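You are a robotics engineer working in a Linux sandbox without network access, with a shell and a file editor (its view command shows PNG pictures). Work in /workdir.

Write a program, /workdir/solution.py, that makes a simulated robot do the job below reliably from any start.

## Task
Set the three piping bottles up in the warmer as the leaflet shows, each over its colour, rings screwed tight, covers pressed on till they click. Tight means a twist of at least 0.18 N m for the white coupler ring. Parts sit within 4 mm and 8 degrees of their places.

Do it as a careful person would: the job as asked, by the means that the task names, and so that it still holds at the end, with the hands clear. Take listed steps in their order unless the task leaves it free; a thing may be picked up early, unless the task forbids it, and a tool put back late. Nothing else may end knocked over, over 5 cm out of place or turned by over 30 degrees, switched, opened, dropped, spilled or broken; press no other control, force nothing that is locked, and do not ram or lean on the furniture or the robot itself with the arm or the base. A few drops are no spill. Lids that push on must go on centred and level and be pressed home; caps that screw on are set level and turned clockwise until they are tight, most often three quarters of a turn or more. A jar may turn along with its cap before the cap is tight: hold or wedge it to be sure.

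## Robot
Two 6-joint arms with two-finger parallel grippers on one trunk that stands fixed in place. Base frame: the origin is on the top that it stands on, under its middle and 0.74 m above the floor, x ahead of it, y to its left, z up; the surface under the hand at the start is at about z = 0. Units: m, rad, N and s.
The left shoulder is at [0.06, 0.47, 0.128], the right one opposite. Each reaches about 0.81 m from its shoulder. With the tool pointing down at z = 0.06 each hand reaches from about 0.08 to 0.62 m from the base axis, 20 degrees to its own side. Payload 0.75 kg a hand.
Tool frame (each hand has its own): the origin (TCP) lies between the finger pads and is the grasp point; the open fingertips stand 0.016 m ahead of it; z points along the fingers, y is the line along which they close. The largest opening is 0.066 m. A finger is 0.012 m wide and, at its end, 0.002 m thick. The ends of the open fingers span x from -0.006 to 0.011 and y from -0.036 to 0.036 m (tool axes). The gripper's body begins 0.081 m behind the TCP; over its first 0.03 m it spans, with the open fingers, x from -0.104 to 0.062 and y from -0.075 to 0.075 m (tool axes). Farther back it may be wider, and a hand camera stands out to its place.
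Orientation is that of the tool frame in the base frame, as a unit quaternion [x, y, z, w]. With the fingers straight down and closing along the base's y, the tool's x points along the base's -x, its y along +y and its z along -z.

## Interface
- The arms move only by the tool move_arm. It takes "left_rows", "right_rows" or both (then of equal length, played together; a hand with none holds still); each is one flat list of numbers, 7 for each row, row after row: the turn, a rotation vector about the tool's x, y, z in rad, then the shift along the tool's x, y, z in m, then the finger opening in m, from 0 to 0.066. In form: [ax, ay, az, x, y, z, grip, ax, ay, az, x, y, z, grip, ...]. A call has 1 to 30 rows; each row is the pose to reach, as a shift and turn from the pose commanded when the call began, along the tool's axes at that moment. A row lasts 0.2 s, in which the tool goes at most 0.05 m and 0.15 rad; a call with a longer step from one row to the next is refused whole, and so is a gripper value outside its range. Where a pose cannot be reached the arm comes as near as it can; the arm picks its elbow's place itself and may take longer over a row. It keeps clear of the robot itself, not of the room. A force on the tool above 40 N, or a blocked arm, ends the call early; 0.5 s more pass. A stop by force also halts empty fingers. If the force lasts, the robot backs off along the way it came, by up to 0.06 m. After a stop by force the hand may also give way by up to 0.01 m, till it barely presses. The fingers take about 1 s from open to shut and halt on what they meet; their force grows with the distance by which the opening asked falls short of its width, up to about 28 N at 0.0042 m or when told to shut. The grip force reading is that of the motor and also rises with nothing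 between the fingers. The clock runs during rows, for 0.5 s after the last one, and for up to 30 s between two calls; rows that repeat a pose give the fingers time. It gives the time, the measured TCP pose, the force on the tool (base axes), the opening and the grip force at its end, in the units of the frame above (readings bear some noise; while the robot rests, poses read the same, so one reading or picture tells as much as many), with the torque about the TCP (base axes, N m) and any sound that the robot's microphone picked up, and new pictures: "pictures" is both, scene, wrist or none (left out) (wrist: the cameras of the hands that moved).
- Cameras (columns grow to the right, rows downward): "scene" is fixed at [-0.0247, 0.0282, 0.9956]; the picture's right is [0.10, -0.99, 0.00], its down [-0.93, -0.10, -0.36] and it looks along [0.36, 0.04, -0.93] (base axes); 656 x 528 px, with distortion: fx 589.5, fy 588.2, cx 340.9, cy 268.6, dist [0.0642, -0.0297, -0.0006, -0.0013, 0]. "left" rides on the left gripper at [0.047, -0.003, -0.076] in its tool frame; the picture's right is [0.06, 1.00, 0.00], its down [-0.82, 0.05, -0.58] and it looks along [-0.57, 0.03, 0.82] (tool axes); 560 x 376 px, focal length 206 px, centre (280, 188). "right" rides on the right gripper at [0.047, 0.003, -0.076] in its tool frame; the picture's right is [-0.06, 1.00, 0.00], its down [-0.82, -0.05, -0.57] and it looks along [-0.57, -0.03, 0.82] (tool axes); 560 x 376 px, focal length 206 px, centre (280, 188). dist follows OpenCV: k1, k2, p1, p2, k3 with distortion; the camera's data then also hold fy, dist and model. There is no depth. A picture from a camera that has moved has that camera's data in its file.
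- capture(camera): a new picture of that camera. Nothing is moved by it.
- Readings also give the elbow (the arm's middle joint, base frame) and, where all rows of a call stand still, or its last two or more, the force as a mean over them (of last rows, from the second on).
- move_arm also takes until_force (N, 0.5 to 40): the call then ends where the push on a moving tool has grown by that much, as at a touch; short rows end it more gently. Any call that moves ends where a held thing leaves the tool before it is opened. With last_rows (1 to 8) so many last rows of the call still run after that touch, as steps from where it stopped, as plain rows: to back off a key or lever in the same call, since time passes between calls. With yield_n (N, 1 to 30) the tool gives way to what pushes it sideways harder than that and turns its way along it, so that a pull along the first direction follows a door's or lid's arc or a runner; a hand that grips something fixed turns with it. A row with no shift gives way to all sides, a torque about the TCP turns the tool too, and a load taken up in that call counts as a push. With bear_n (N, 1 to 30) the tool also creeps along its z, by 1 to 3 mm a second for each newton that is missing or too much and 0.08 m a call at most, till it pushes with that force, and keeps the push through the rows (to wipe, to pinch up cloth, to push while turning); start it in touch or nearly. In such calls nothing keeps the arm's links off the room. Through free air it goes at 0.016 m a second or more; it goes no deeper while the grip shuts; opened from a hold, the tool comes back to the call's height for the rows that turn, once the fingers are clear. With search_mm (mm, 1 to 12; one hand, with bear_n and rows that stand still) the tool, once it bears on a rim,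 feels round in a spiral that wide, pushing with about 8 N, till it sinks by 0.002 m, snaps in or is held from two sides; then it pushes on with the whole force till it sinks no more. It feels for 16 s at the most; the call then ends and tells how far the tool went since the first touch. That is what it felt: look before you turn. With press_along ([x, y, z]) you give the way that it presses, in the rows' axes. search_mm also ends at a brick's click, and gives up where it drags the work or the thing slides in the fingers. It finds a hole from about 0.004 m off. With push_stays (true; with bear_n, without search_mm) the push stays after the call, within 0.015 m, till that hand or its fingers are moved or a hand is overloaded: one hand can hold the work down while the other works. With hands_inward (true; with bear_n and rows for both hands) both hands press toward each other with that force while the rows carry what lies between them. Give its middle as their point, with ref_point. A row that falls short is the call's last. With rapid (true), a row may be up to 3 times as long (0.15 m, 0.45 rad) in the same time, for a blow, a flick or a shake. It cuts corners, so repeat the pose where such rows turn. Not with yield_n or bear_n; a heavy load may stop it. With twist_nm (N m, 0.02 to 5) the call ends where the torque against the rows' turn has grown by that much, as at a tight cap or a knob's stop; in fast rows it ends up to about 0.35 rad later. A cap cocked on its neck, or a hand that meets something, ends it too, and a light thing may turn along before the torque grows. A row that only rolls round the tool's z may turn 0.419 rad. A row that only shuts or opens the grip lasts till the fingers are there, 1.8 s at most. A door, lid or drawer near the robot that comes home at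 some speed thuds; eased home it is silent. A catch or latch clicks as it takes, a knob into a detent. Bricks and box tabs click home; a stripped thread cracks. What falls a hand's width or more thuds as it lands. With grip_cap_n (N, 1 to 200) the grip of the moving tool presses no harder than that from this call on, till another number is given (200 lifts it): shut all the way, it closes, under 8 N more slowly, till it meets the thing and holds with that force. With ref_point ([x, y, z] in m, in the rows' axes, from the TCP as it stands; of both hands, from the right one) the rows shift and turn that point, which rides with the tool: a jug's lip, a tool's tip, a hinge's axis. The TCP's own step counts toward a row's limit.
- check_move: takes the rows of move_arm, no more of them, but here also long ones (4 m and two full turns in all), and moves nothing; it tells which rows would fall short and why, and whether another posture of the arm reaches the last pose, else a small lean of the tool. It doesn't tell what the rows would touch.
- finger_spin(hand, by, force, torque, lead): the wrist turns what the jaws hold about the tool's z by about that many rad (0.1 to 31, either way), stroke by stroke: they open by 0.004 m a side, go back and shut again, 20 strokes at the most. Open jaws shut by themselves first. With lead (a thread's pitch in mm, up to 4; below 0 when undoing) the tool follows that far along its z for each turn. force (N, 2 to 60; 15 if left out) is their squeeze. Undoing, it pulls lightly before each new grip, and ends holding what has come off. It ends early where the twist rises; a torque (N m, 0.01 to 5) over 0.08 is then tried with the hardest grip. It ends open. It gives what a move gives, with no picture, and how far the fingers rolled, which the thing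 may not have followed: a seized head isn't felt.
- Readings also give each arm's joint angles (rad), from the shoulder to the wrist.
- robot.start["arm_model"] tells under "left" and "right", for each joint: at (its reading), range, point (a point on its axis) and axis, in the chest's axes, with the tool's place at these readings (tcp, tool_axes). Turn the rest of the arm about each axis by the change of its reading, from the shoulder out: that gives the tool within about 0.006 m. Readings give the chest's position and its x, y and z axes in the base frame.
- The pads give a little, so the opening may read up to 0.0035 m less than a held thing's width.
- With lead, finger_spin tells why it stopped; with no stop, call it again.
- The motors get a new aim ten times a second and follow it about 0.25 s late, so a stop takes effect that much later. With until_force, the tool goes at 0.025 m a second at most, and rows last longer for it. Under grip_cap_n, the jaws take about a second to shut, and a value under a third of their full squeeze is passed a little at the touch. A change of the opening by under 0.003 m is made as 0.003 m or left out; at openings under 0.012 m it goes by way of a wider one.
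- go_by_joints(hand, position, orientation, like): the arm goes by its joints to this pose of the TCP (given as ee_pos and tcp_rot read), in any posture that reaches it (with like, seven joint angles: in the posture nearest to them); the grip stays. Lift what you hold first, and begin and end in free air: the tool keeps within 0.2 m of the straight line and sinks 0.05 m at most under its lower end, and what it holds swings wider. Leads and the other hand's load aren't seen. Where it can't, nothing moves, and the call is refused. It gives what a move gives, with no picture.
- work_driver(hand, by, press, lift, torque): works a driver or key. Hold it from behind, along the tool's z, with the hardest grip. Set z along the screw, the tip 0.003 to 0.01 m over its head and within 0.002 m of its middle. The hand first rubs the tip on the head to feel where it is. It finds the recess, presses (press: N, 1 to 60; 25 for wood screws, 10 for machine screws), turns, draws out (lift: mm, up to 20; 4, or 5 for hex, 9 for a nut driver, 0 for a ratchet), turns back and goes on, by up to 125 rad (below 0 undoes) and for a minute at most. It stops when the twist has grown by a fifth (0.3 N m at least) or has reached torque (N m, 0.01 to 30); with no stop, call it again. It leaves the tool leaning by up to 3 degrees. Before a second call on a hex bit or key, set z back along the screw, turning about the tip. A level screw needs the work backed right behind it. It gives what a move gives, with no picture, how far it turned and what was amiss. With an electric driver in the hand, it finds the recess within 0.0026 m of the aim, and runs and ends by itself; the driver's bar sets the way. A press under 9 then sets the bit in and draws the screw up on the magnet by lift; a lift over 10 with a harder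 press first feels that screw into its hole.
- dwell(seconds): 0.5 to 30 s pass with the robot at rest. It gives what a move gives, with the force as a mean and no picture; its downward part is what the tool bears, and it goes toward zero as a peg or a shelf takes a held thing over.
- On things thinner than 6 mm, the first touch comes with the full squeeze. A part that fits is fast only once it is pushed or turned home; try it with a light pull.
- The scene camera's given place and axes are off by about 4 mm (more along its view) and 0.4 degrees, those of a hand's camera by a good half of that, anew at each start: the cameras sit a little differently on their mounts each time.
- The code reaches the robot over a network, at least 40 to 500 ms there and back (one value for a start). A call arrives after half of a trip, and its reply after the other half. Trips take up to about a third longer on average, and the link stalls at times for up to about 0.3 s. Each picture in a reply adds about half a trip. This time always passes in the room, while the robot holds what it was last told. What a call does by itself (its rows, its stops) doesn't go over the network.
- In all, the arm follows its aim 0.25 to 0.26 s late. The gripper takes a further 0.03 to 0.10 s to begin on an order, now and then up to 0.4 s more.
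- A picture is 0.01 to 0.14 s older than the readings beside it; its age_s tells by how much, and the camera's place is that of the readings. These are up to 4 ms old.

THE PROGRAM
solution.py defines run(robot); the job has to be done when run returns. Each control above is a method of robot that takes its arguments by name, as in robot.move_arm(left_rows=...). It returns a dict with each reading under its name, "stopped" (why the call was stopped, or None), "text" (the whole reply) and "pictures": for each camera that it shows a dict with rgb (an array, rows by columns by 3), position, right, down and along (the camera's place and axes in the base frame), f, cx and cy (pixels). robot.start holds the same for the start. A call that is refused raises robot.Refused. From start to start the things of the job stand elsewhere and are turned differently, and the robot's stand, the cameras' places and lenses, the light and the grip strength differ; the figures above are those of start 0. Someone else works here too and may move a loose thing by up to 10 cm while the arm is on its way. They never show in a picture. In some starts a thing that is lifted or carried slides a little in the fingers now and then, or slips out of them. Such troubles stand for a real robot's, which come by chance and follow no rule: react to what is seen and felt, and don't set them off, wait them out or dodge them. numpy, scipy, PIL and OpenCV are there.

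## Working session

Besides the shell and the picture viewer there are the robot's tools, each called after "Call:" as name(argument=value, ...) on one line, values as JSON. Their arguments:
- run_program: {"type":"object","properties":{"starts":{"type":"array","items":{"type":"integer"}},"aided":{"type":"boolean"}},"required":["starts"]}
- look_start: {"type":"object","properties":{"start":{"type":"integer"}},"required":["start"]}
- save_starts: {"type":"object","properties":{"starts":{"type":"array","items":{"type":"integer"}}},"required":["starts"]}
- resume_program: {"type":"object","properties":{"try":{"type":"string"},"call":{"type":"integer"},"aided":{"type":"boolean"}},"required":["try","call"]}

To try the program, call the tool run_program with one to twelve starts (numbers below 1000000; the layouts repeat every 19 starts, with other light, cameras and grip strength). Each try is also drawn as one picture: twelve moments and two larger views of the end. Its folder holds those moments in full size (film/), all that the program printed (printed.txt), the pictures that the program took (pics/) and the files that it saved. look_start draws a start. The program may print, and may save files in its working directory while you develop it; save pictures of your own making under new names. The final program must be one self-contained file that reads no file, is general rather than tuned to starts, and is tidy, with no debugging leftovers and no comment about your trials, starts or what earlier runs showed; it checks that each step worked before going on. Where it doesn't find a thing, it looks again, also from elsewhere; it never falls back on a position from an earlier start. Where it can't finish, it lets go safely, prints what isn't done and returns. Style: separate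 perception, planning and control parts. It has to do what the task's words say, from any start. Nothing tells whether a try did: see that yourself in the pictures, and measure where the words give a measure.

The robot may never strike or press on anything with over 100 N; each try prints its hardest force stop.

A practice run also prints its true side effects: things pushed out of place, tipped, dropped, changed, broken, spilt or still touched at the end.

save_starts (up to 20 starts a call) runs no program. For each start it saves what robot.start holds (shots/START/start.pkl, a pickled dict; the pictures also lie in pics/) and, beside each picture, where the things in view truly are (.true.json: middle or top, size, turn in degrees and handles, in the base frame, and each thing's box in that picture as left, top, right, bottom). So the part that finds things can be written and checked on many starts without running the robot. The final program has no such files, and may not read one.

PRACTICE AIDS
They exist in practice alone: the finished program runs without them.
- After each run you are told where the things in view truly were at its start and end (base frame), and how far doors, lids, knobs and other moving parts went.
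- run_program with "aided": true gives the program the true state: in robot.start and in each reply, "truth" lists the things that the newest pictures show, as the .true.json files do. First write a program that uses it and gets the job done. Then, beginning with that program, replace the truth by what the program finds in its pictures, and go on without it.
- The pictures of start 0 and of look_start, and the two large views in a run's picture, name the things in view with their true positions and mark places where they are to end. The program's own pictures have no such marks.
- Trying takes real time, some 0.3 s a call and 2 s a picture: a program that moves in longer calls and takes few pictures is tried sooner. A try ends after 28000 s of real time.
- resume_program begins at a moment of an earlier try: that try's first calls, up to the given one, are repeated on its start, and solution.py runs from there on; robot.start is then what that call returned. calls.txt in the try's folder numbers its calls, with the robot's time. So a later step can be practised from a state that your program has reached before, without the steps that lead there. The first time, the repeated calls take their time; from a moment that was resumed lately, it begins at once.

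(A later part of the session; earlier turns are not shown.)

```bash
cd /workdir; cat src/80_skills.py
```

```text
# ----------------------------------------------------------------------------
# Control: taking, setting down, screwing and pressing
# ----------------------------------------------------------------------------
# The heights over its seat at which a part is lined up while it is clear, those by which it then
# goes in, and how far over one of these it may seem to stop without having met a rim.
APPROACHES = {"bottle": ((0.047, 0.038), (0.024, -0.0015), 0.005),
              "tip": ((0.032, 0.019, 0.011), (-0.0015,), 0.003),
              "ring": ((0.045, 0.024, 0.013), (-0.0015,), 0.0035),
              "cover": ((0.036, 0.026), (0.011, -0.002), 0.0055)}
TIGHT_TWIST, SCREW_GRIP, PRESS_LIMIT = 0.32, 22, 32.0


def settled(kind, pose, about):
    """A pose turned about a point into the nearest way to rest; on its side, with its y level."""
    axis = pose.R[:, 2]
    if plumb(pose):
        return pose.turned(rotation_vector(turn_between(axis, Z * np.sign(axis[2]))), about)
    tilt = min(np.radians(RESTS[kind]), key=lambda tilt: abs(np.cos(tilt) - axis[2]) + (np.sin(tilt) < 0.5))
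    axis = unit(axis * (1, 1, 0)) * np.sin(tilt) + Z * np.cos(tilt)
    across = unit(np.cross(Z, axis)) * np.sign(np.cross(Z, axis) @ pose.R[:, 1] or 1)
    return pose.turned(rotation_vector(np.c_[np.cross(across, axis), across, axis] @ pose.R.T), about)


def nearest_spin(kind, goal, pose):
    """Among the poses that a part's symmetry makes alike to `goal`, the one nearest to `pose`."""
    if kind == "bottle" or not plumb(goal):
        return min(spun(kind, goal), key=lambda option: option.gap_to(pose)[1])
    return Pose(turn_between(pose.R[:, 2], goal.R[:, 2]) @ pose.R, goal.p)


class Skills:
    """What the hands can do, each step guided and checked by their cameras."""

    def __init__(self, robot):
        self.robot = robot
        self.calibration = Calibration(robot.start)
        self.arms = self.calibration.arms
        self.hands = {side: Hand(robot, side, self.calibration) for side in SIDES}
        self.workplace = Workplace(self.arms)

    def drive(self, hand, q, look=None):
        load = hand.hold(hand.part.shape.hull) if hand.part else None
        gap = hand.gap if hand.part else max(hand.gap, hand.opening)
        route = plan_route(hand.arm, hand.q, q, gap, self.workplace.without(hand.part), load)
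        if route is None:
            raise Setback(f"the {hand.side} arm has no free way")
        hand.travel(route, pace=0.8 if hand.part else 1.0, look=look)

    def park(self, hand):
        if np.abs(hand.q - parked(hand.arm)).max() > 0.1:
            self.drive(hand, parked(hand.arm))

    def go(self, hand, q, look=None):
        """Brings a hand to a posture, with the other arm out of its way."""
        self.park(next(other for other in self.hands.values() if other is not hand))
        self.drive(hand, q, look)

    def scene_picture(self, reply=None):
        reply = reply or self.robot.capture(camera="scene")
        trace_scene(reply)  #dev
        return self.calibration.place(Picture(reply["pictures"]["scene"]))

    def approach(self, hand, q, busy=None):
        """Goes to a posture over some work, and takes note of what was moved meanwhile."""
        self.go(hand, q, look="both")
        scene = self.scene_picture(hand.reply)
        if self.workplace.warmer_has_left(scene):
            raise Displaced("the warmer has left its place")
        self.workplace.watch([scene, hand.picture()], busy)

    def take_bearings(self, hand, slot, radius=0.004, unsure=None):
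        """Corrects the hand's pose, and the place of a stack, by what the hand's camera shows."""
        stack = self.workplace.stacks[slot]
        focus = stack[0].pose(Z * BOTTLE.height) if stack else self.workplace.seat("bottle", slot)(Z * 0.03)
        change = (self.workplace.bearings(hand.picture(), focus, radius, hand.load, unsure)
                  or self.workplace.bearings(hand.picture(), focus, 0.025, hand.load, unsure))
        if change is None or length((change @ hand.bias)(focus) - focus) > 0.018:
            raise Displaced("the warmer is not to be seen where it was")
        hand.bias = change @ hand.bias
        if stack and not unsure:
            self.workplace.centre_stack(hand.picture(), slot, hand.load)

    def recognise(self, hand, part):
        """Finds a part again from over it; which way round a cover lies is settled here."""
        picture, others = hand.picture(), self.workplace.without(part)
        if part.usual:
            thing, score = examine(picture, part.kind, part.colour, part.base, part.pose.yaw, others)
        else:
            fit = measure(picture, part, others, 0.015)
            thing, score = Thing(part.kind, part.shape, fit.pose, part.colour), fit.score + 0.1
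        if score < (0.5 if likeness(picture, thing) > 0.4 else 0.7):
            trace("   searching; score was", round(score, 2))  #dev
            found = search([picture], part.kind, others, 2, part.colour) if part.usual else []
            thing = min(found, key=lambda thing: length(thing.centre - part.centre), default=None)
        if thing is None or length(thing.centre - part.centre) > 0.13:
            self.workplace.things.remove(part)
            raise Setback(f"the {part.name} is no longer where it was")
        trace_fit("recognised " + part.name, Fit(thing.pose, score, 0), part.pose, part.centre)  #dev
        part.pose = thing.pose
        if part.kind == "cover" and part.usual:
            twins = [thing.pose, thing.pose.turned(thing.pose.R[:, 0] * np.pi, thing.centre)]
            fits = [register(picture, COVER, pose, thing.centre, 0.001, (0.001, 0.001, 0.001, 0.01, 0.01, 0.1))
                    for pose in twins]
            trace("   ends", [round(f.score, 2) for f in fits])  #dev
            part.pose = max(fits, key=lambda fit: fit.score).pose

    def close_in(self, hand, part, grasp):
        """Brings the open fingers around a part, measuring its place on the way."""
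        track = Track(part.centre)
        spin = 0.001 if part.kind != "bottle" and plumb(part.pose) else 0.08
        for attempt, height in enumerate((0.024, 0.0, 0.0, 0.0, 0.0, 0.0)):
            picture = hand.picture()
            fit = register(picture, part.contour, part.pose, part.centre, 0.003, [0.003] * 3 + [0.008, 0.008, spin],
                           occluders(picture, part, self.workplace.things))
            trace_fit(part.name, fit, part.pose, part.centre)  #dev
            seen = Thing(part.kind, part.shape, fit.pose, part.colour)
            if fit.score < (0.3 if likeness(picture, seen) > 0.25 else 0.6):
                raise Setback(f"the {part.name} was lost from sight")
            track.add(picture.pose.p, seen.centre)
            part.pose = settled(part.kind, fit.pose, seen.centre).shifted(track.middle - seen.centre)
            miss = hand.pose.inverse((part.pose @ grasp).p)
            trace("   miss", miss * 1e3)  #dev
            if (np.abs(miss) < np.array([0.0008, 0.0015, 0.0008]) + 0.0005 * attempt).all():
                return
            hand.descend((part.pose @ grasp).shifted(Z * height), step=0.012, look="wrist")
        raise Setback(f"the fingers did not get around the {part.name}")

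    def take(self, plan):
        """Takes a part and lifts it; False if it lies otherwise than the plan took it to."""
        hand, part, grip = self.hands[plan.side], plan.part, GRIPS[plan.part.kind]
        hand.opening = grip.opening
        self.approach(hand, plan.take.above, part)
        self.recognise(hand, part)
        part.pose = nearest_spin(part.kind, settled(part.kind, part.pose, part.centre), plan.take.tool @ plan.hold)
        tool = part.pose @ plan.hold.inverse
        (shift, turn), q = plan.take.tool.gap_to(tool), hand.arm.solve(tool)
        if shift > 0.02 or turn > 0.25 or q is None:
            return False
        if room(hand.arm, q, grip.opening, self.workplace.without(part)) < TIGHT - 0.004:
            return False
        self.close_in(hand, part, plan.hold.inverse)
        self.pick_up(hand, part, hand.pose.inverse @ part.pose)
        self.check_hold(hand, fresh=True)
        trace("   hold vs plan", (hand.hold(Z * grip.height) - grip.pad) * 1e3, np.degrees(rotation_vector(hand.hold.R @ plan.hold.R.T)))  #dev
        return True

    def pick_up(self, hand, part, hold):
        """Shuts the fingers on a part and lifts it."""
        grip = GRIPS[part.kind]
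        hand.grip(0.0)
        if abs(hand.gap - grip.width) > 0.007:
            self.workplace.things.remove(part)
            raise Setback(f"the fingers did not take the {part.name}")
        hand.part, hand.hold = part, hold.shifted(-Y * hold(Z * grip.height)[1])
        hand.rise(STAND_OFF, look="wrist")

    def check_hold(self, hand, fresh=False):
        """Measures how the part sits between the fingers, where it may have slid."""
        part, grip = hand.part, GRIPS[hand.part.kind]
        if hand.gap < grip.width - 0.007:
            raise Setback(f"the {part.name} has slipped out")
        picture = hand.picture()
        shape, slack = (part.contour, (0.002, 0.04)) if fresh else (plain(part.shape), (0.0006, 0.015))
        near = measure_held(picture, shape, hand.pose, hand.hold, grip.pad, *slack)
        far = measure_held(picture, shape, hand.pose, hand.hold, grip.pad, 0.003, 0.2, (-0.2, 0.0, 0.2))
        trace_fit("held near", near, hand.pose @ hand.hold, hand.pose(grip.pad))  #dev
        if far.score > near.score + 0.04: trace_fit("held far", far, hand.pose @ hand.hold, hand.pose(grip.pad))  #dev
        fit = far if far.score > near.score + 0.08 else near
        if fit.score > 0.35:
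            hand.hold = hand.pose.inverse @ fit.pose

    def carry(self, hand, goal, beneath=()):
        """Brings the held part over a goal."""
        part, things = hand.part, self.workplace.without(hand.part, *beneath)
        stance = stance_for(hand.arm, part.kind, goal, hand.hold, GRIPS[part.kind].opening, things)
        if stance is None:
            raise Setback(f"the {part.name} cannot be set down as it is held")
        self.approach(hand, stance.above, part)

    def lower(self, hand, slot, height, **options):
        """Brings the held part to a height over its seat; tells how far it is from there, and how turned."""
        def goal():
            seat = self.workplace.seat(hand.part.kind, slot)
            return nearest_spin(hand.part.kind, seat, hand.pose @ hand.hold).shifted(Z * height)

        hand.descend(goal() @ hand.hold.inverse, look="wrist", **options)
        self.take_bearings(hand, slot)
        self.check_hold(hand)
        held = hand.pose @ hand.hold
        trace("   at", height, (held.p - goal().p) * 1e3, np.degrees(rotation_vector(held.R @ goal().R.T)))  #dev
        return held.p - goal().p, held.gap_to(goal())[1]

    def insert(self, hand, slot):
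        """Lowers the held part onto its seat; where it meets a rim it is lifted and lined up anew."""
        clear, inside, leeway = APPROACHES[hand.part.kind]
        self.take_bearings(hand, slot, 0.012)
        self.check_hold(hand)
        for height in clear[:-2]:
            self.lower(hand, slot, height)
        for _ in range(5):
            self.lower(hand, slot, clear[-2])
            for _ in range(3):
                miss, turn = self.lower(hand, slot, clear[-1])
                if length(miss[:2]) < 0.002 and turn < 0.025:
                    break
            for height in inside:
                miss, turn = self.lower(hand, slot, height, step=0.004, touching=True)
                if miss[2] + min(height, 0) > leeway or turn > 0.11:
                    break
            else:
                return
            trace("   MET A RIM")  #dev
            hand.rise(0.012)
        raise Setback(f"the {hand.part.name} does not go into its place")

    def release(self, hand):
        opening, hand.part = GRIPS[hand.part.kind].opening - 0.004, None
        hand.grip(opening)

    def withdraw(self, hand, slot):
        """Lifts the empty hand off a stack; tells whether its uppermost part sits as it should."""
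        part = self.workplace.stacks[slot][-1]
        hand.rise(0.03, look="wrist")
        self.take_bearings(hand, slot, unsure=part)
        good = self.workplace.in_place(hand.picture(), part)
        if not good: trace("   NOT IN PLACE")  #dev
        hand.rise(STAND_OFF - 0.03)
        return good

    def put_in(self, hand, slot):
        """Sets the held part in its place; one that slips out right over it may have fallen into it."""
        part, stack = hand.part, self.workplace.stacks[slot]
        seat = self.workplace.seat(part.kind, slot)
        try:
            self.carry(hand, seat, stack)
            hand.sounds.clear()
            self.insert(hand, slot)
        except Setback:
            if length(((hand.pose @ hand.hold).p - seat.p)[:2]) > 0.025 or self.still_holds(hand):
                raise
        part.pose = nearest_spin(part.kind, self.workplace.seat(part.kind, slot), hand.pose @ hand.hold)
        part.state = DOUBTFUL
        stack.append(part)
        if hand.part is None:
            raise Setback(f"the {part.name} has slipped out over its place")
        self.release(hand)
        clicked = part.kind == "cover" and hand.clicked
        part.state = SET if part.kind in ("ring", "cover") and not clicked else FAST
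        if not self.withdraw(hand, slot) and not clicked:
            part.state = DOUBTFUL

    def still_holds(self, hand):
        hand.grip(0.0)
        if hand.gap < GRIPS[hand.part.kind].width - 0.007:
            hand.part = None
        return hand.part is not None

    def set_again(self, slot):
        """Takes a part that is in doubt off its stack, if it is there, and sets it anew."""
        stack = self.workplace.stacks[slot]
        part = stack[-1]
        options = stances(self.arms, part.kind, part.pose, self.workplace.without(*stack))
        if not options:
            raise Setback(f"no hand can reach the {part.name}")
        (side, _), stance = min(options.items(), key=lambda option: option[1].cost)
        hand = self.hands[side]
        hand.opening = GRIPS[part.kind].opening
        self.approach(hand, stance.above)
        for height, radius in ((0.03, 0.012), (0.0, 0.004), (0.0, 0.004)):
            self.take_bearings(hand, slot, radius, unsure=part)
            hand.descend(stance.tool.shifted(Z * height), look="wrist")
        stack.pop().state = LOOSE
        self.pick_up(hand, part, hand.pose.inverse @ part.pose)
        self.check_hold(hand, fresh=True)
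        self.put_in(hand, slot)

    def put_on_table(self, hand, goal):
        part = hand.part
        self.carry(hand, goal)
        self.check_hold(hand)
        goal = nearest_spin(part.kind, goal, hand.pose @ hand.hold)
        hand.glide((goal @ hand.hold.inverse).shifted(Z * 0.01))
        hand.glide((goal @ hand.hold.inverse).shifted(-Z * 0.002), step=0.003, touching=True)
        part.pose = goal
        self.release(hand)
        hand.rise(STAND_OFF)

    def turn_about(self, hand, start, axis, angles, lead=True, **options):
        """Takes the hand from a pose clockwise about an upright axis, sinking with the thread."""
        poses = [start.turned(-Z * angle, axis).shifted(-Z * THREAD_PITCH * lead * angle / (2 * np.pi))
                 for angle in angles]
        hand.follow(hand.through(poses), **options)

    def holds_tight(self, hand, ring):
        """Turns on in small steps and tells whether the twist builds up."""
        start = hand.pose
        for angle in np.arange(0.04, 0.4, 0.04):
            self.turn_about(hand, start, ring.pose.p, [angle, angle], touching=True)
            hand.check()
            if hand.torque[2] > TIGHT_TWIST:
                return True
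        return False

    def screw(self, slot):
        """Turns a ring, stroke by stroke, till it is tight."""
        ring = self.workplace.stacks[slot][-1]
        stroke = plan_stroke(self.arms, ring, self.workplace.without(*self.workplace.stacks[slot]))
        if stroke is None:
            raise Setback("no hand can turn the ring")
        hand, opening = self.hands[stroke.side], GRIPS["ring"].opening
        hand.opening = opening
        above = next(q for q in (hand.arm.solve((ring.pose @ stroke.grasp).shifted(Z * height))
                                 for height in (STAND_OFF, 0.04)) if q is not None)
        self.approach(hand, above)
        self.take_bearings(hand, slot, 0.012)
        hand.glide((ring.pose @ stroke.grasp).shifted(Z * 0.02), look="wrist")
        for _ in range(int(20 / stroke.span) + 2):
            for _ in range(3):
                self.take_bearings(hand, slot)
                miss = (ring.pose @ stroke.grasp).p - hand.pose.p
                trace("   miss", miss * 1e3)  #dev
                if length(miss) < 0.0025:
                    break
                hand.glide(ring.pose @ stroke.grasp, look="wrist")
            hand.grip(0.0, SCREW_GRIP)
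            if abs(hand.gap - GRIPS["ring"].width) > 0.004:
                raise Setback("the fingers did not take the ring")
            start = hand.pose
            self.turn_about(hand, start.shifted(-Z * 0.001), ring.pose.p,
                            np.linspace(0, stroke.span, int(stroke.span / 0.1) + 1)[1:], touching=True, twist_nm=0.25)
            resisted = hand.reply["stopped"] or hand.torque[2] > 0.25
            tight = bool(resisted) and self.holds_tight(hand, ring)
            turned = -rotation_vector(hand.pose.R @ start.R.T)[2] % (2 * np.pi)
            turned = turned if turned < 4 else 0.0
            height = RING_HOME if tight else max(RING_HOME, ring.pose.p[2] - THREAD_PITCH * turned / (2 * np.pi))
            ring.pose = ring.pose.shifted(Z * (height - ring.pose.p[2]))
            hand.grip(opening)
            if tight:
                ring.state = FAST
                break
            self.turn_about(hand, ring.pose @ stroke.grasp, ring.pose.p,
                            [*np.linspace(turned, 0, int(turned / 0.2) + 2)[1:], 0], lead=False, look="wrist", rapid=True)
            hand.check()
        self.withdraw(hand, slot)

    def press(self, slot):
        """Presses a cover with the shut fingertips till it clicks."""
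        cover = self.workplace.stacks[slot][-1]
        plan = plan_press(self.arms, cover, self.workplace.without(*self.workplace.stacks[slot]))
        if plan is None:
            raise Setback("no hand can press the cover")
        hand, stance = self.hands[plan[0]], plan[1]
        offset = stance.tool.p - cover.pose.p
        hand.opening = 0.0
        self.approach(hand, stance.above)
        for height, radius in ((0.02, 0.012), (0.006, 0.004), (0.006, 0.004)):
            self.take_bearings(hand, slot, radius)
            hand.glide(Pose(stance.tool.R, cover.pose.p + offset + Z * height), look="wrist")
        hand.sounds.clear()
        idle = hand.force[2]
        for depth in np.arange(0.002, 0.03, 0.002):
            hand.follow(hand.through([Pose(stance.tool.R, cover.pose.p + offset - Z * depth)] * 2), touching=True)
            if hand.sounds or hand.reply["stopped"] or hand.force[2] - idle > PRESS_LIMIT:
                break
        if hand.clicked:
            cover.state = FAST
        if not self.withdraw(hand, slot) and cover.state != FAST:
            cover.state = DOUBTFUL
```

```bash
cd /workdir; cat src/58_workplace.py src/60_planning.py
```

```text
# ----------------------------------------------------------------------------
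# Perception: what is known of the workplace
# ----------------------------------------------------------------------------
STEPS = ("bottle", "tip", "ring", "cover")
SEATS = {"bottle": 0.014, "tip": 0.0995, "ring": 0.0995, "cover": 0.121}
RING_HOME, THREAD_PITCH = 0.0935, 0.003


class Setback(Exception):
    """A step did not work out; it may be tried again."""


class Displaced(Setback):
    """The warmer seems to have been moved."""


class Workplace:
    """Where things are, and what stands in each socket of the warmer, from the bottle up."""

    def __init__(self, arms):
        self.things = [Thing("post", CAMERA_POST, UNMOVED)]
        self.things += [Thing("foot", ARM_FOOT, upright(*arm.shoulder[:2])) for arm in arms.values()]
        self.stacks = [[], [], []]
        self.colours = self.overview = None
        self.searched, self.wood_allowed = [], 0.075

    def of(self, *kinds):
        return [thing for thing in self.things if thing.kind in kinds]

    @property
    def warmer(self):
        return self.of("warmer")[0]

    @property
    def seated(self):
        return [part for stack in self.stacks for part in stack]

    def loose(self, *kinds):
        return [part for part in self.of(*(kinds or STEPS)) if part not in self.seated]

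    def without(self, *things):
        return [thing for thing in self.things if thing not in things]

    def seat(self, kind, slot):
        """The pose in which a part rests when it has been set down in its place."""
        if kind == "bottle":
            return self.warmer.pose @ upright((slot - 1) * WARMER.pitch, 0, SEATS[kind])
        return upright(*self.stacks[slot][0].pose.p[:2], SEATS[kind])

    def missing(self, kind):
        """The colours, blank for parts that have none, of the parts of a kind that are not accounted for."""
        if kind == "bottle":
            return [colour for colour in COLOURS if all(bottle.colour != colour for bottle in self.of(kind))]
        return [""] * (len(self.stacks) - len(self.of(kind)))

    def find(self, pictures, kind, colour="", count=1, tolerance=0.026):
        """Searches for so many more things of a kind; tells whether all were found."""
        found = search(pictures, kind, self.things, count, colour, tolerance)
        self.things += found
        trace_found(kind, found, count)  #dev
        return len(found) == count

    def suspects(self, pictures, kind, colour):
        """Guesses of a lost part, best first; places that were searched before count for less."""
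        def worth(place, weight):
            return weight * 0.4 ** sum(length(place - other) < 0.03 for other in self.searched)

        places = sorted(suspects(pictures, self.overview, kind, colour, self.things), key=lambda pair: -worth(*pair))
        trace("   suspects", kind, *[((p * 1e3).round(), round(float(worth(p, w)), 2)) for p, w in places[:5]])  #dev
        return [Thing(kind, LOOKS[kind].shape, resting_poses(kind, place)[0], colour) for place, _ in places]

    def warmer_has_left(self, scene):
        """Whether the scene camera shows the bare top where the warmer should be."""
        core = self.warmer.pose(box_corners(WARMER.centre, WARMER.half - 0.006))
        return made_of(scene, "wood")[scene.silhouette(core) > 0].mean() > self.wood_allowed

    def follow_warmer(self, pictures):
        """Takes note of where the warmer is now; what stands in it goes along."""
        was = self.warmer.pose
        found = search(pictures, "warmer", self.of("post", "foot", "leaflet"), tolerance=0.05)
        if not found or length(found[0].pose.p - was.p) > 0.2:
            raise Displaced("the warmer was not found again")
        now = upright(*found[0].pose.p[:2], 0, was.yaw + wrap(found[0].pose.yaw - was.yaw, np.pi))
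        shift, turn = was.gap_to(now)
        trace("   warmer off by", shift * 1e3, turn)  #dev
        if shift < 0.006 and turn < 0.04:
            self.wood_allowed += 0.03
            return
        for thing in [self.warmer, *self.seated]:
            thing.pose = now @ was.inverse @ thing.pose

    def watch(self, pictures, busy):
        """Finds again the loose parts, but for the one `busy`, that have left their places."""
        gone = [part for part in self.loose() if part is not busy and any(
            bare(picture, part) and (picture.side or not bare(self.overview, part)) for picture in pictures)]
        if gone: trace("   GONE", [(part.name, part.centre * 1e3) for part in gone])  #dev
        self.things = self.without(*gone)
        for part in gone:
            self.find(pictures, part.kind, part.colour)

    def bearings(self, picture, focus, radius, held=(), unsure=None):
        """The shift and level turn of a camera that the warmer and its parts call for, or None."""
        frame, sure = self.warmer.pose, [part for part in self.seated if part is not unsure]
        whole = Assembly([(thing.shape, thing.pose) for thing in [self.warmer, *sure]], frame)
        others = occluders(picture, self.warmer, self.loose("bottle")) + list(held)
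        others += [(unsure.shape, unsure.pose)] if unsure else []
        fit = register(picture, whole, frame, focus, radius, [0.004] * 3 + [0.012] * 3, others)
        trace_fit("assembly", fit, frame, focus)  #dev
        if fit.score > 0.45 and fit.count > 25:
            seen = fit.pose(frame.inverse(focus))
            return UNMOVED.turned(-Z * rotation_vector(fit.pose.R @ frame.R.T)[2], seen).shifted(focus - seen)

    def centre_stack(self, picture, slot, held=()):
        """Measures where the top of a stack is, since a bottle has some play in its socket."""
        stack = self.stacks[slot]
        frame, neck = stack[0].pose, stack[0].pose(Z * NECK.height)
        top = Assembly([(NECK, frame)] + [(part.shape, part.pose) for part in stack[1:]], frame)
        others = [(part.shape, part.pose) for part in self.seated if part not in stack[1:]] + list(held)
        fit = register(picture, top, frame, neck, 0.002, (0.0015, 0.0015, 0.0004, 0.005, 0.005, 0.001), others)
        trace_fit("stack", fit, frame, neck)  #dev
        if fit.score > 0.45 and fit.count > 25:
            for part in stack:
                part.pose = part.pose.shifted((fit.pose(Z * NECK.height) - neck) * (1, 1, 0))

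    def in_place(self, picture, part):
        """Whether a part in the warmer shows where it belongs, rather than tilted, raised or not at all."""
        shape = plain(part.shape)
        others = [(thing.shape, thing.pose) for thing in [self.warmer, *self.seated] if thing is not part]
        snug = register(picture, shape, part.pose, part.centre, 0.002, (0.001, 0.001, 0.0006, 0.015, 0.015, 0.02), others)
        free = register(picture, shape, part.pose, part.centre, 0.008, (0.002, 0.002, 0.004, 0.1, 0.1, 0.05), others)
        trace_fit("snug " + part.name, snug, part.pose, part.centre); trace_fit("free " + part.name, free, part.pose, part.centre)  #dev
        shift, turn = part.pose.gap_to(free.pose)
        return snug.score > 0.45 and (free.score < snug.score + 0.1 or (shift < 0.004 and turn < 0.1))

    def undone(self):
        """What is still to do, in words."""
        names, items = self.colours or ("first", "second", "third"), []
        for name, stack in zip(names, self.stacks):
            items += [f"the {part.kind} at the {name} place is {part.state}" for part in stack if part.state != FAST]
            items += [f"the {kind} at the {name} place is not set" for kind in STEPS[len(stack):]]
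        return items


# ----------------------------------------------------------------------------
# Planning: clearance, grasps and routes
# ----------------------------------------------------------------------------
@dataclass(frozen=True)
class Grip:
    """How a kind of part is held: where along its axis, by which point of the pads, how wide it is there."""
    height: float
    pad: tuple
    width: float
    opening: float


GRIPS = {"bottle": Grip(0.058, (0.001, 0, 0.010), 0.040, 0.064),
         "tip": Grip(0.0165, (0.003, 0, 0.0125), 0.018, 0.040),
         "ring": Grip(0.008, (0.003, 0, 0.0135), 0.037, 0.056),
         "cover": Grip(0.015, (0.003, 0, 0.0125), 0.020, 0.040)}
FINGERTIP = np.array([0.003, 0.0, 0.018])
LEANS = np.radians([0, 12, -12, 24, -24, 35, -35, 45, -45, 55, -55, 65, -65, 78, -78, 90, -90,
                    102, -102, 115, -115, 125, -125, 135, -135, 145, -145, 160, -160, 180])
STAND_OFF = 0.055
OPEN = 0.066
CAMERA_PLACE, CLEAR_SIGHT = np.array([0.047, 0.0, -0.076]), unit([-0.25, 0.0, 0.95])
TIGHT, ROOMY = 0.010, 0.030
SURVEY_PLACES = ((0.26, 0.18, 0.0, -0.4), (0.38, 0.30, 1.0, -0.3), (0.34, 0.26, 1.57, -0.45))
SURVEY_CHANGES = ((0.0, 0.0, 0.0), (-0.04, -0.06, -0.5), (0.02, 0.1, 0.5), (-0.02, 0.04, -1.0))


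def hold_for(kind, lean):
    """A part's pose in the tool frame, when the fingers lean that much from its axis."""
    axes = tool_axes(0, lean).T
    return Pose(axes, GRIPS[kind].pad - axes[:, 2] * GRIPS[kind].height)


def spun(kind, pose):
    """The poses that a part's symmetry makes alike and that keep the jaws level."""
    count = 2 if not plumb(pose) else 4 if kind == "bottle" else 24
    return [Pose(pose.R @ rotation(Z * 2 * np.pi * k / count), pose.p) for k in range(count)]


def room(arm, q, gap, things, load=None):
    """The clearance of an arm; `load` gives the points of what it holds, in the tool frame."""
    elbow, wrist, tool = arm.links(q)
    fingers = tool(finger_skin(round(gap, 3)))
    if load is not None:
        fingers = np.vstack([fingers, tool(load)])
    body = tool(GRIPPER_BODY)
    forearm = np.vstack([np.linspace(wrist, tool(-Z * 0.14), 3), np.linspace(wrist, elbow, 8)[1:5]])
    distances = distance_to(np.vstack([fingers, body, forearm]), things)
    return min(distances[:len(fingers)].min() + 0.006, distances[len(fingers):-len(forearm)].min(),
               distances[-len(forearm):].min() - 0.04, body[:, 2].min() + 0.002)


@dataclass
class Stance:
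    """A tool pose to work at, with the arm's angles there and at the stand-off above it."""
    tool: Pose
    q: np.ndarray
    above: np.ndarray
    cost: float


def strain(arm, q):
    """A cost for postures near the end of the reach, of a joint's range, or of a straight wrist."""
    span = length(arm.links(q)[1] - arm.shoulder)
    return (max(0, span - 0.575) / 0.025 + max(0, 0.26 - span) / 0.05 + 0.04 * q[5] ** 2
            + 3 * max(0, abs(q[5]) - 2.5) + 0.15 * q[3] ** 2 + 3 * max(0, 0.55 - q[4]) + 4 * max(0, q[4] - 1.95))


def crowding(clear):
    return 2.5 * max(0, 1 - (clear - TIGHT) / (ROOMY - TIGHT)) ** 2


def best_stance(arm, tools, gap, things, liking=None):
    """The least awkward of some tool poses that the arm reaches with room to spare."""
    options = []
    for tool in tools:
        q, above = arm.solve(tool), arm.solve(tool.shifted(Z * STAND_OFF))
        if q is not None and above is not None and np.abs(above - q).max() < 0.7:
            cost = strain(arm, above) + 0.8 * np.arccos(np.clip(-tool.R[2, 2], -1, 1)) ** 2
            options.append(Stance(tool, q, above, cost + (liking(q) if liking else 0)))
    best = None
    for option in sorted(options, key=lambda stance: stance.cost):
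        if best and best.cost <= option.cost:
            break
        clear = min(room(arm, q, gap, things) for q in (option.q, (option.q + option.above) / 2, option.above))
        option.cost += crowding(clear)
        if clear > TIGHT and (best is None or option.cost < best.cost):
            best = option
    return best


def stance_for(arm, kind, pose, hold, gap, things, liking=None):
    tools = [place @ hold.inverse for place in spun(kind, pose)]
    return best_stance(arm, [tool for tool in tools if tool.R[2, 2] < -0.35], gap, things, liking)


def stances(arms, kind, pose, things):
    """For each arm and lean, the best stance at a part in some pose."""
    options = {(side, lean): stance_for(arm, kind, pose, hold_for(kind, lean), GRIPS[kind].opening, things)
               for (side, arm), lean in itertools.product(arms.items(), LEANS)}
    return {key: stance for key, stance in options.items() if stance}


@dataclass
class Transfer:
    """One arm's plan to take a part and to set it down: in a slot of the warmer, or else on the table."""
    part: Thing
    side: str
    hold: Pose
    take: Stance
    goal: Pose
    slot: int
    cost: float


def cheapest(takes, gives):
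    """The arm and lean that suit two sets of stances best, and the cost."""
    costs = {key: takes[key].cost + gives[key].cost for key in takes if key in gives}
    return min(costs.items(), key=lambda item: item[1], default=(None, 100.0))


def free_places(part, things, count):
    """Places on the table between the arms with much room around them."""
    places = TABLE[::7, ::7].reshape(-1, 3)
    places = places[(np.abs(places[:, 0] - 0.27) < 0.17) & (np.abs(places[:, 1]) < 0.3)]
    clear = np.minimum(*(distance_to(places + Z * z, [t for t in things if t is not part]) for z in (0.007, 0.04)))
    worth = np.minimum(clear, 0.06) - 0.04 * np.linalg.norm(places - (0.26, 0, 0), axis=1)
    chosen = []
    for _ in range(count):
        chosen.append(places[worth.argmax()])
        worth[np.linalg.norm(places - chosen[-1], axis=1) < 0.09] = -1
    return chosen


def plan_set_down(arm, part, hold, things):
    """A free place on the table and a pose there in which a part can be left as it is held."""
    others, options = [thing for thing in things if thing is not part], []
    for spot in free_places(part, things, 5):
        for pose in resting_poses(part.kind, spot, rests=3):
            stance = stance_for(arm, part.kind, pose, hold, GRIPS[part.kind].opening, others)
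            if stance:
                options.append((stance.cost + 3 * (not Thing(part.kind, part.shape, pose).usual), pose))
    return min(options, key=lambda option: option[0], default=(0, None))[1]


def plan_transfer(arms, workplace, kind, slots, failed=()):
    """The next transfer for one of some slots, unlike those that `failed`.

    A part that lies awkwardly goes to a better place on the table first.
    """
    parts = workplace.loose(kind)
    takes = {part: stances(arms, kind, part.pose, workplace.without(part)) for part in parts}
    for part, plan in itertools.product(parts, failed):
        for stance in takes[part].values():
            shift, turn = stance.tool.gap_to(plan.take.tool)
            stance.cost += 0.7 * (shift < 0.03 and turn < 0.3)
    gives = {slot: stances(arms, kind, workplace.seat(kind, slot), workplace.without(*workplace.stacks[slot]))
             for slot in slots}
    ways = {(part, slot): cheapest(takes[part], gives[slot]) for part in parts for slot in slots
            if part.colour in ("", workplace.colours[slot])}
    count = min(len(parts), len(slots))
    matchings = [list(zip(some, order)) for some in itertools.combinations(parts, count)
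                 for order in itertools.permutations(slots, count)]
    pairs = min((pairs for pairs in matchings if all(pair in ways for pair in pairs)),
                key=lambda pairs: sum(ways[pair][1] for pair in pairs))
    part, slot = min(pairs, key=lambda pair: ways[pair][1])
    (key, cost), goal, place = ways[part, slot], workplace.seat(kind, slot), slot
    detour = 0.9
    if cost > detour + (1.2 if kind == "cover" else 0.4):
        for spot in free_places(part, workplace.things, 3):
            for pose in resting_poses(kind, spot, rests=1 + (kind == "cover" or cost > 3), step=40):
                there = stances(arms, kind, pose, workplace.without(part))
                first, first_cost = cheapest(takes[part], there)
                total = first_cost + min(cheapest(there, gives[slot])[1], 20 - 5 * pose.R[2, 2]) + detour
                if total < cost:
                    key, cost, goal, place = first, total, pose, None
    return key and Transfer(part, key[0], hold_for(kind, key[1]), takes[part][key], goal, place, cost)


@dataclass
class Stroke:
    """How a hand turns a ring: its first pose in the ring's frame, and how far it can turn from there."""
    side: str
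    grasp: Pose
    span: float
    cost: float


def plan_stroke(arms, ring, things):
    """The longest easy stroke, clockwise, with the fingers as upright as the reach allows."""
    step, best = np.radians(10), None
    for (side, arm), lean in itertools.product(arms.items(), np.radians([0, 8, 16, 24, 32, 42, -12, -24])):
        grasps = [hold_for("ring", lean).inverse.turned(-Z * step * k, np.zeros(3)) for k in range(36)]
        postures = [arm.solve(ring.pose @ grasp, spare=0.008) for grasp in grasps]
        clear = [-1 if q is None else room(arm, q, GRIPS["ring"].opening, things) for q in postures]
        for first in range(36):
            if clear[first] < TIGHT or arm.solve((ring.pose @ grasps[first]).shifted(Z * 0.04)) is None:
                continue
            worst = 0
            for count in range(1, 17):
                last, here = (first + count - 1) % 36, (first + count) % 36
                if clear[here] < TIGHT or np.abs(postures[here] - postures[last]).max() > 0.45:
                    break
                worst = max(worst, *(0.3 * strain(arm, postures[k]) + crowding(clear[k]) for k in (last, here)))
                cost = 2.0 / (count * step) + 3 * lean ** 2 + worst
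                if count > 2 and (best is None or cost < best.cost):
                    best = Stroke(side, grasps[first], count * step, cost)
    return best


def plan_press(arms, cover, things):
    """The arm and stance with which the shut fingertips best press on a cover."""
    options = []
    for (side, arm), lean in itertools.product(arms.items(), np.radians([0, 8, 16, 24, 35, -12, -24])):
        axes = tool_axes(0, lean).T
        stance = stance_for(arm, "cover", cover.pose, Pose(axes, FINGERTIP - axes[:, 2] * COVER.height), 0.0, things)
        options += [(side, stance)] if stance else []
    return min(options, key=lambda option: option[1].cost, default=None)


def raised(arm, q, height, radius=1.0):
    """The posture with the tool at least that high, drawn toward the shoulder as far as needed."""
    tool = arm.pose(q)
    out = heading(q[0])
    reach = (tool.p - arm.shoulder) @ out
    for pull in np.arange(max(0, reach - radius), 0.4, 0.02):
        lifted = arm.solve(tool.shifted(Z * max(0, height - tool.p[2]) - out * pull), spare=0.01)
        if lifted is not None and np.abs(lifted - q)[3:].max() < 1.2:
            return lifted
    return q - [0, max(0, height - tool.p[2]) / max(reach, 0.25), 0, 0, 0, 0]


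def sweep(arm, start, end):
    """About how far the tool, or a corner of it, goes between two postures."""
    poses = [arm.pose(q) for q in np.linspace(start, end, 5)]
    return np.sum([a.gap_to(b) for a, b in zip(poses, poses[1:])], axis=0)


def routes(arm, start, end):
    """Ways between two postures, the plain ones first and then some over a point picked by chance."""
    yield [start, end]
    for height in (0.14, 0.18, 0.22, 0.26, 0.31):
        first, last = raised(arm, start, height), raised(arm, end, height)
        yield [start, first, last, end]
        for radius in (0.33, 0.26, 0.2) if height > 0.2 else ():
            yield [start, first, raised(arm, first, height, radius), raised(arm, last, height, radius), last, end]
    chance = np.random.default_rng(0)
    for height, spread in itertools.product((0.18, 0.24, 0.3), np.linspace(0.1, 0.4, 30)):
        first, last = raised(arm, start, height), raised(arm, end, height)
        via = first + (last - first) * chance.uniform(0.2, 0.8, 6) + spread * chance.normal(size=6)
        via = arm.solve(arm.pose(via), spare=0.01)
        if via is not None and via[4] > 0.4:
            yield [start, first, via, last, end]


def plan_route(arm, start, end, gap, things, load=None):
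    """Postures that lead from one to another: clear of what is known, and over anything bottle high."""
    def lowest(tool):
        return tool(load if load is not None else [FINGERTIP])[:, 2].min()

    def spare_at(q):
        tool = arm.pose(q)
        wanted = min(ROOMY, *(clear - 0.004 + 0.12 * length(tool.p - pose.p) for pose, clear in ends))
        height = min(0.11, *(lowest(pose) - 0.015 + 0.6 * length((tool.p - pose.p)[:2]) for pose, _ in ends))
        return min(room(arm, q, gap, things, load) - wanted, (lowest(tool) - height) / 3)

    ends = [(arm.pose(q), room(arm, q, gap, things, load)) for q in (start, end)]
    best, best_spare = None, -0.015
    for route in routes(arm, start, end):
        spare = np.inf
        for q in itertools.chain.from_iterable(
                np.linspace(a, b, 2 + int(sweep(arm, a, b) @ (50, 5)))[1:] for a, b in zip(route, route[1:])):
            spare = min(spare, spare_at(q))
            if spare <= best_spare:
                break
        else:
            best, best_spare = route[1:], spare
        if best_spare > -0.002:
            break
    return best


def parked(arm):
    """A posture to the arm's own side, out of the scene camera's view of the work."""
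    swing = 1.2 * np.sign(arm.shoulder[1])
    return arm.solve(Pose(tool_axes(swing), arm.shoulder * (1, 1, 0) + heading(swing) * 0.28 + Z * 0.28))


def survey_postures(arm, number):
    """Postures, high over everything, from which the hand's camera sees its half of the table.

    Each `number` gives other ones.
    """
    side, (ahead, aside, turn) = np.sign(arm.shoulder[1]), SURVEY_CHANGES[number % len(SURVEY_CHANGES)]
    postures = [arm.solve(Pose(tool_axes(-(inward + turn) * side, pitch),
                               np.array([x + ahead, (y + aside) * side, 0.29])))
                for x, y, inward, pitch in SURVEY_PLACES]
    return [q for q in postures if q is not None]


def views_of(arm, point, distances, things, lowest):
    """Postures from which the hand's camera has a point in the part of its picture that is clear."""
    views = []
    for yaw, pitch, roll, distance in itertools.product(
            np.radians(np.arange(0, 360, 30)), (-0.35, 0.0, 0.4, 0.8), (-0.3, 0.0, 0.3), distances):
        axes = tool_axes(yaw, pitch, roll)
        place = point - axes @ (CAMERA_PLACE + CLEAR_SIGHT * distance)
        q = arm.solve(Pose(axes, place), spare=0.01) if place[2] > lowest else None
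        if (q is not None and abs(q[3]) < 1.6 and q[4] > 0.3 and abs(q[5]) < 2.7
                and room(arm, q, OPEN, things) > 0.04):
            views.append((q, distance))
    return views


def close_views(arms, part, things):
    """The arm that sees a part best from near, and up to three postures to see it from."""
    near, plans = 0.16 + 2 * part.shape.radius, []
    others, point = [thing for thing in things if thing is not part], part.centre
    for side, arm in arms.items():
        options, chosen, worth = [], [], 0.0
        for q, _ in views_of(arm, point, (near, near + 0.07), things, 0.08):
            sight = arm.pose(q)(CAMERA_PLACE) - point
            if distance_to(point + np.linspace(0.1, 1, 12)[:, None] * sight, others).min() > 0.008:
                options.append((q, unit(sight), 0.1 * strain(arm, q) + 4 * (length(sight) - near)))
        while options and len(chosen) < 3:
            gains = [min([length(sight - other) for _, other in chosen] or [sight[2]]) - cost
                     for _, sight, cost in options]
            chosen.append(options.pop(int(np.argmax(gains)))[:2])
            worth += 1 + max(gains)
        plans.append((worth, side, [q for q, _ in chosen]))
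    return max(plans, key=lambda plan: plan[0])[1:]


def tour(start, postures):
    """The postures in an order that keeps the ways between them short."""
    left, order = list(postures), []
    while left:
        left.sort(key=lambda q: -np.abs(q - start).max())
        start = left.pop()
        order.append(start)
    return order


def calibration_views(calibration, side, things, count):
    """The views of the warmer that tell most about an arm's offsets."""
    options = []
    for q, distance in views_of(calibration.arms[side], calibration.warmer(WARMER.centre),
                                (0.2, 0.27, 0.36, 0.46), things, 0.15):
        noise = np.array([0.0005] * 3 + [0.003] * 3) * (distance / 0.2) ** 1.5
        jacobian = calibration.jacobian(side, q) / noise[:, None]
        options.append((q, jacobian.T @ jacobian))
    information, chosen = calibration.information, []
    for _ in range(min(count, len(options))):
        best = int(np.argmax([np.linalg.slogdet(information + gain)[1] for _, gain in options]))
        q, gain = options.pop(best)
        information = information + gain
        chosen.append(q)
    return chosen
```

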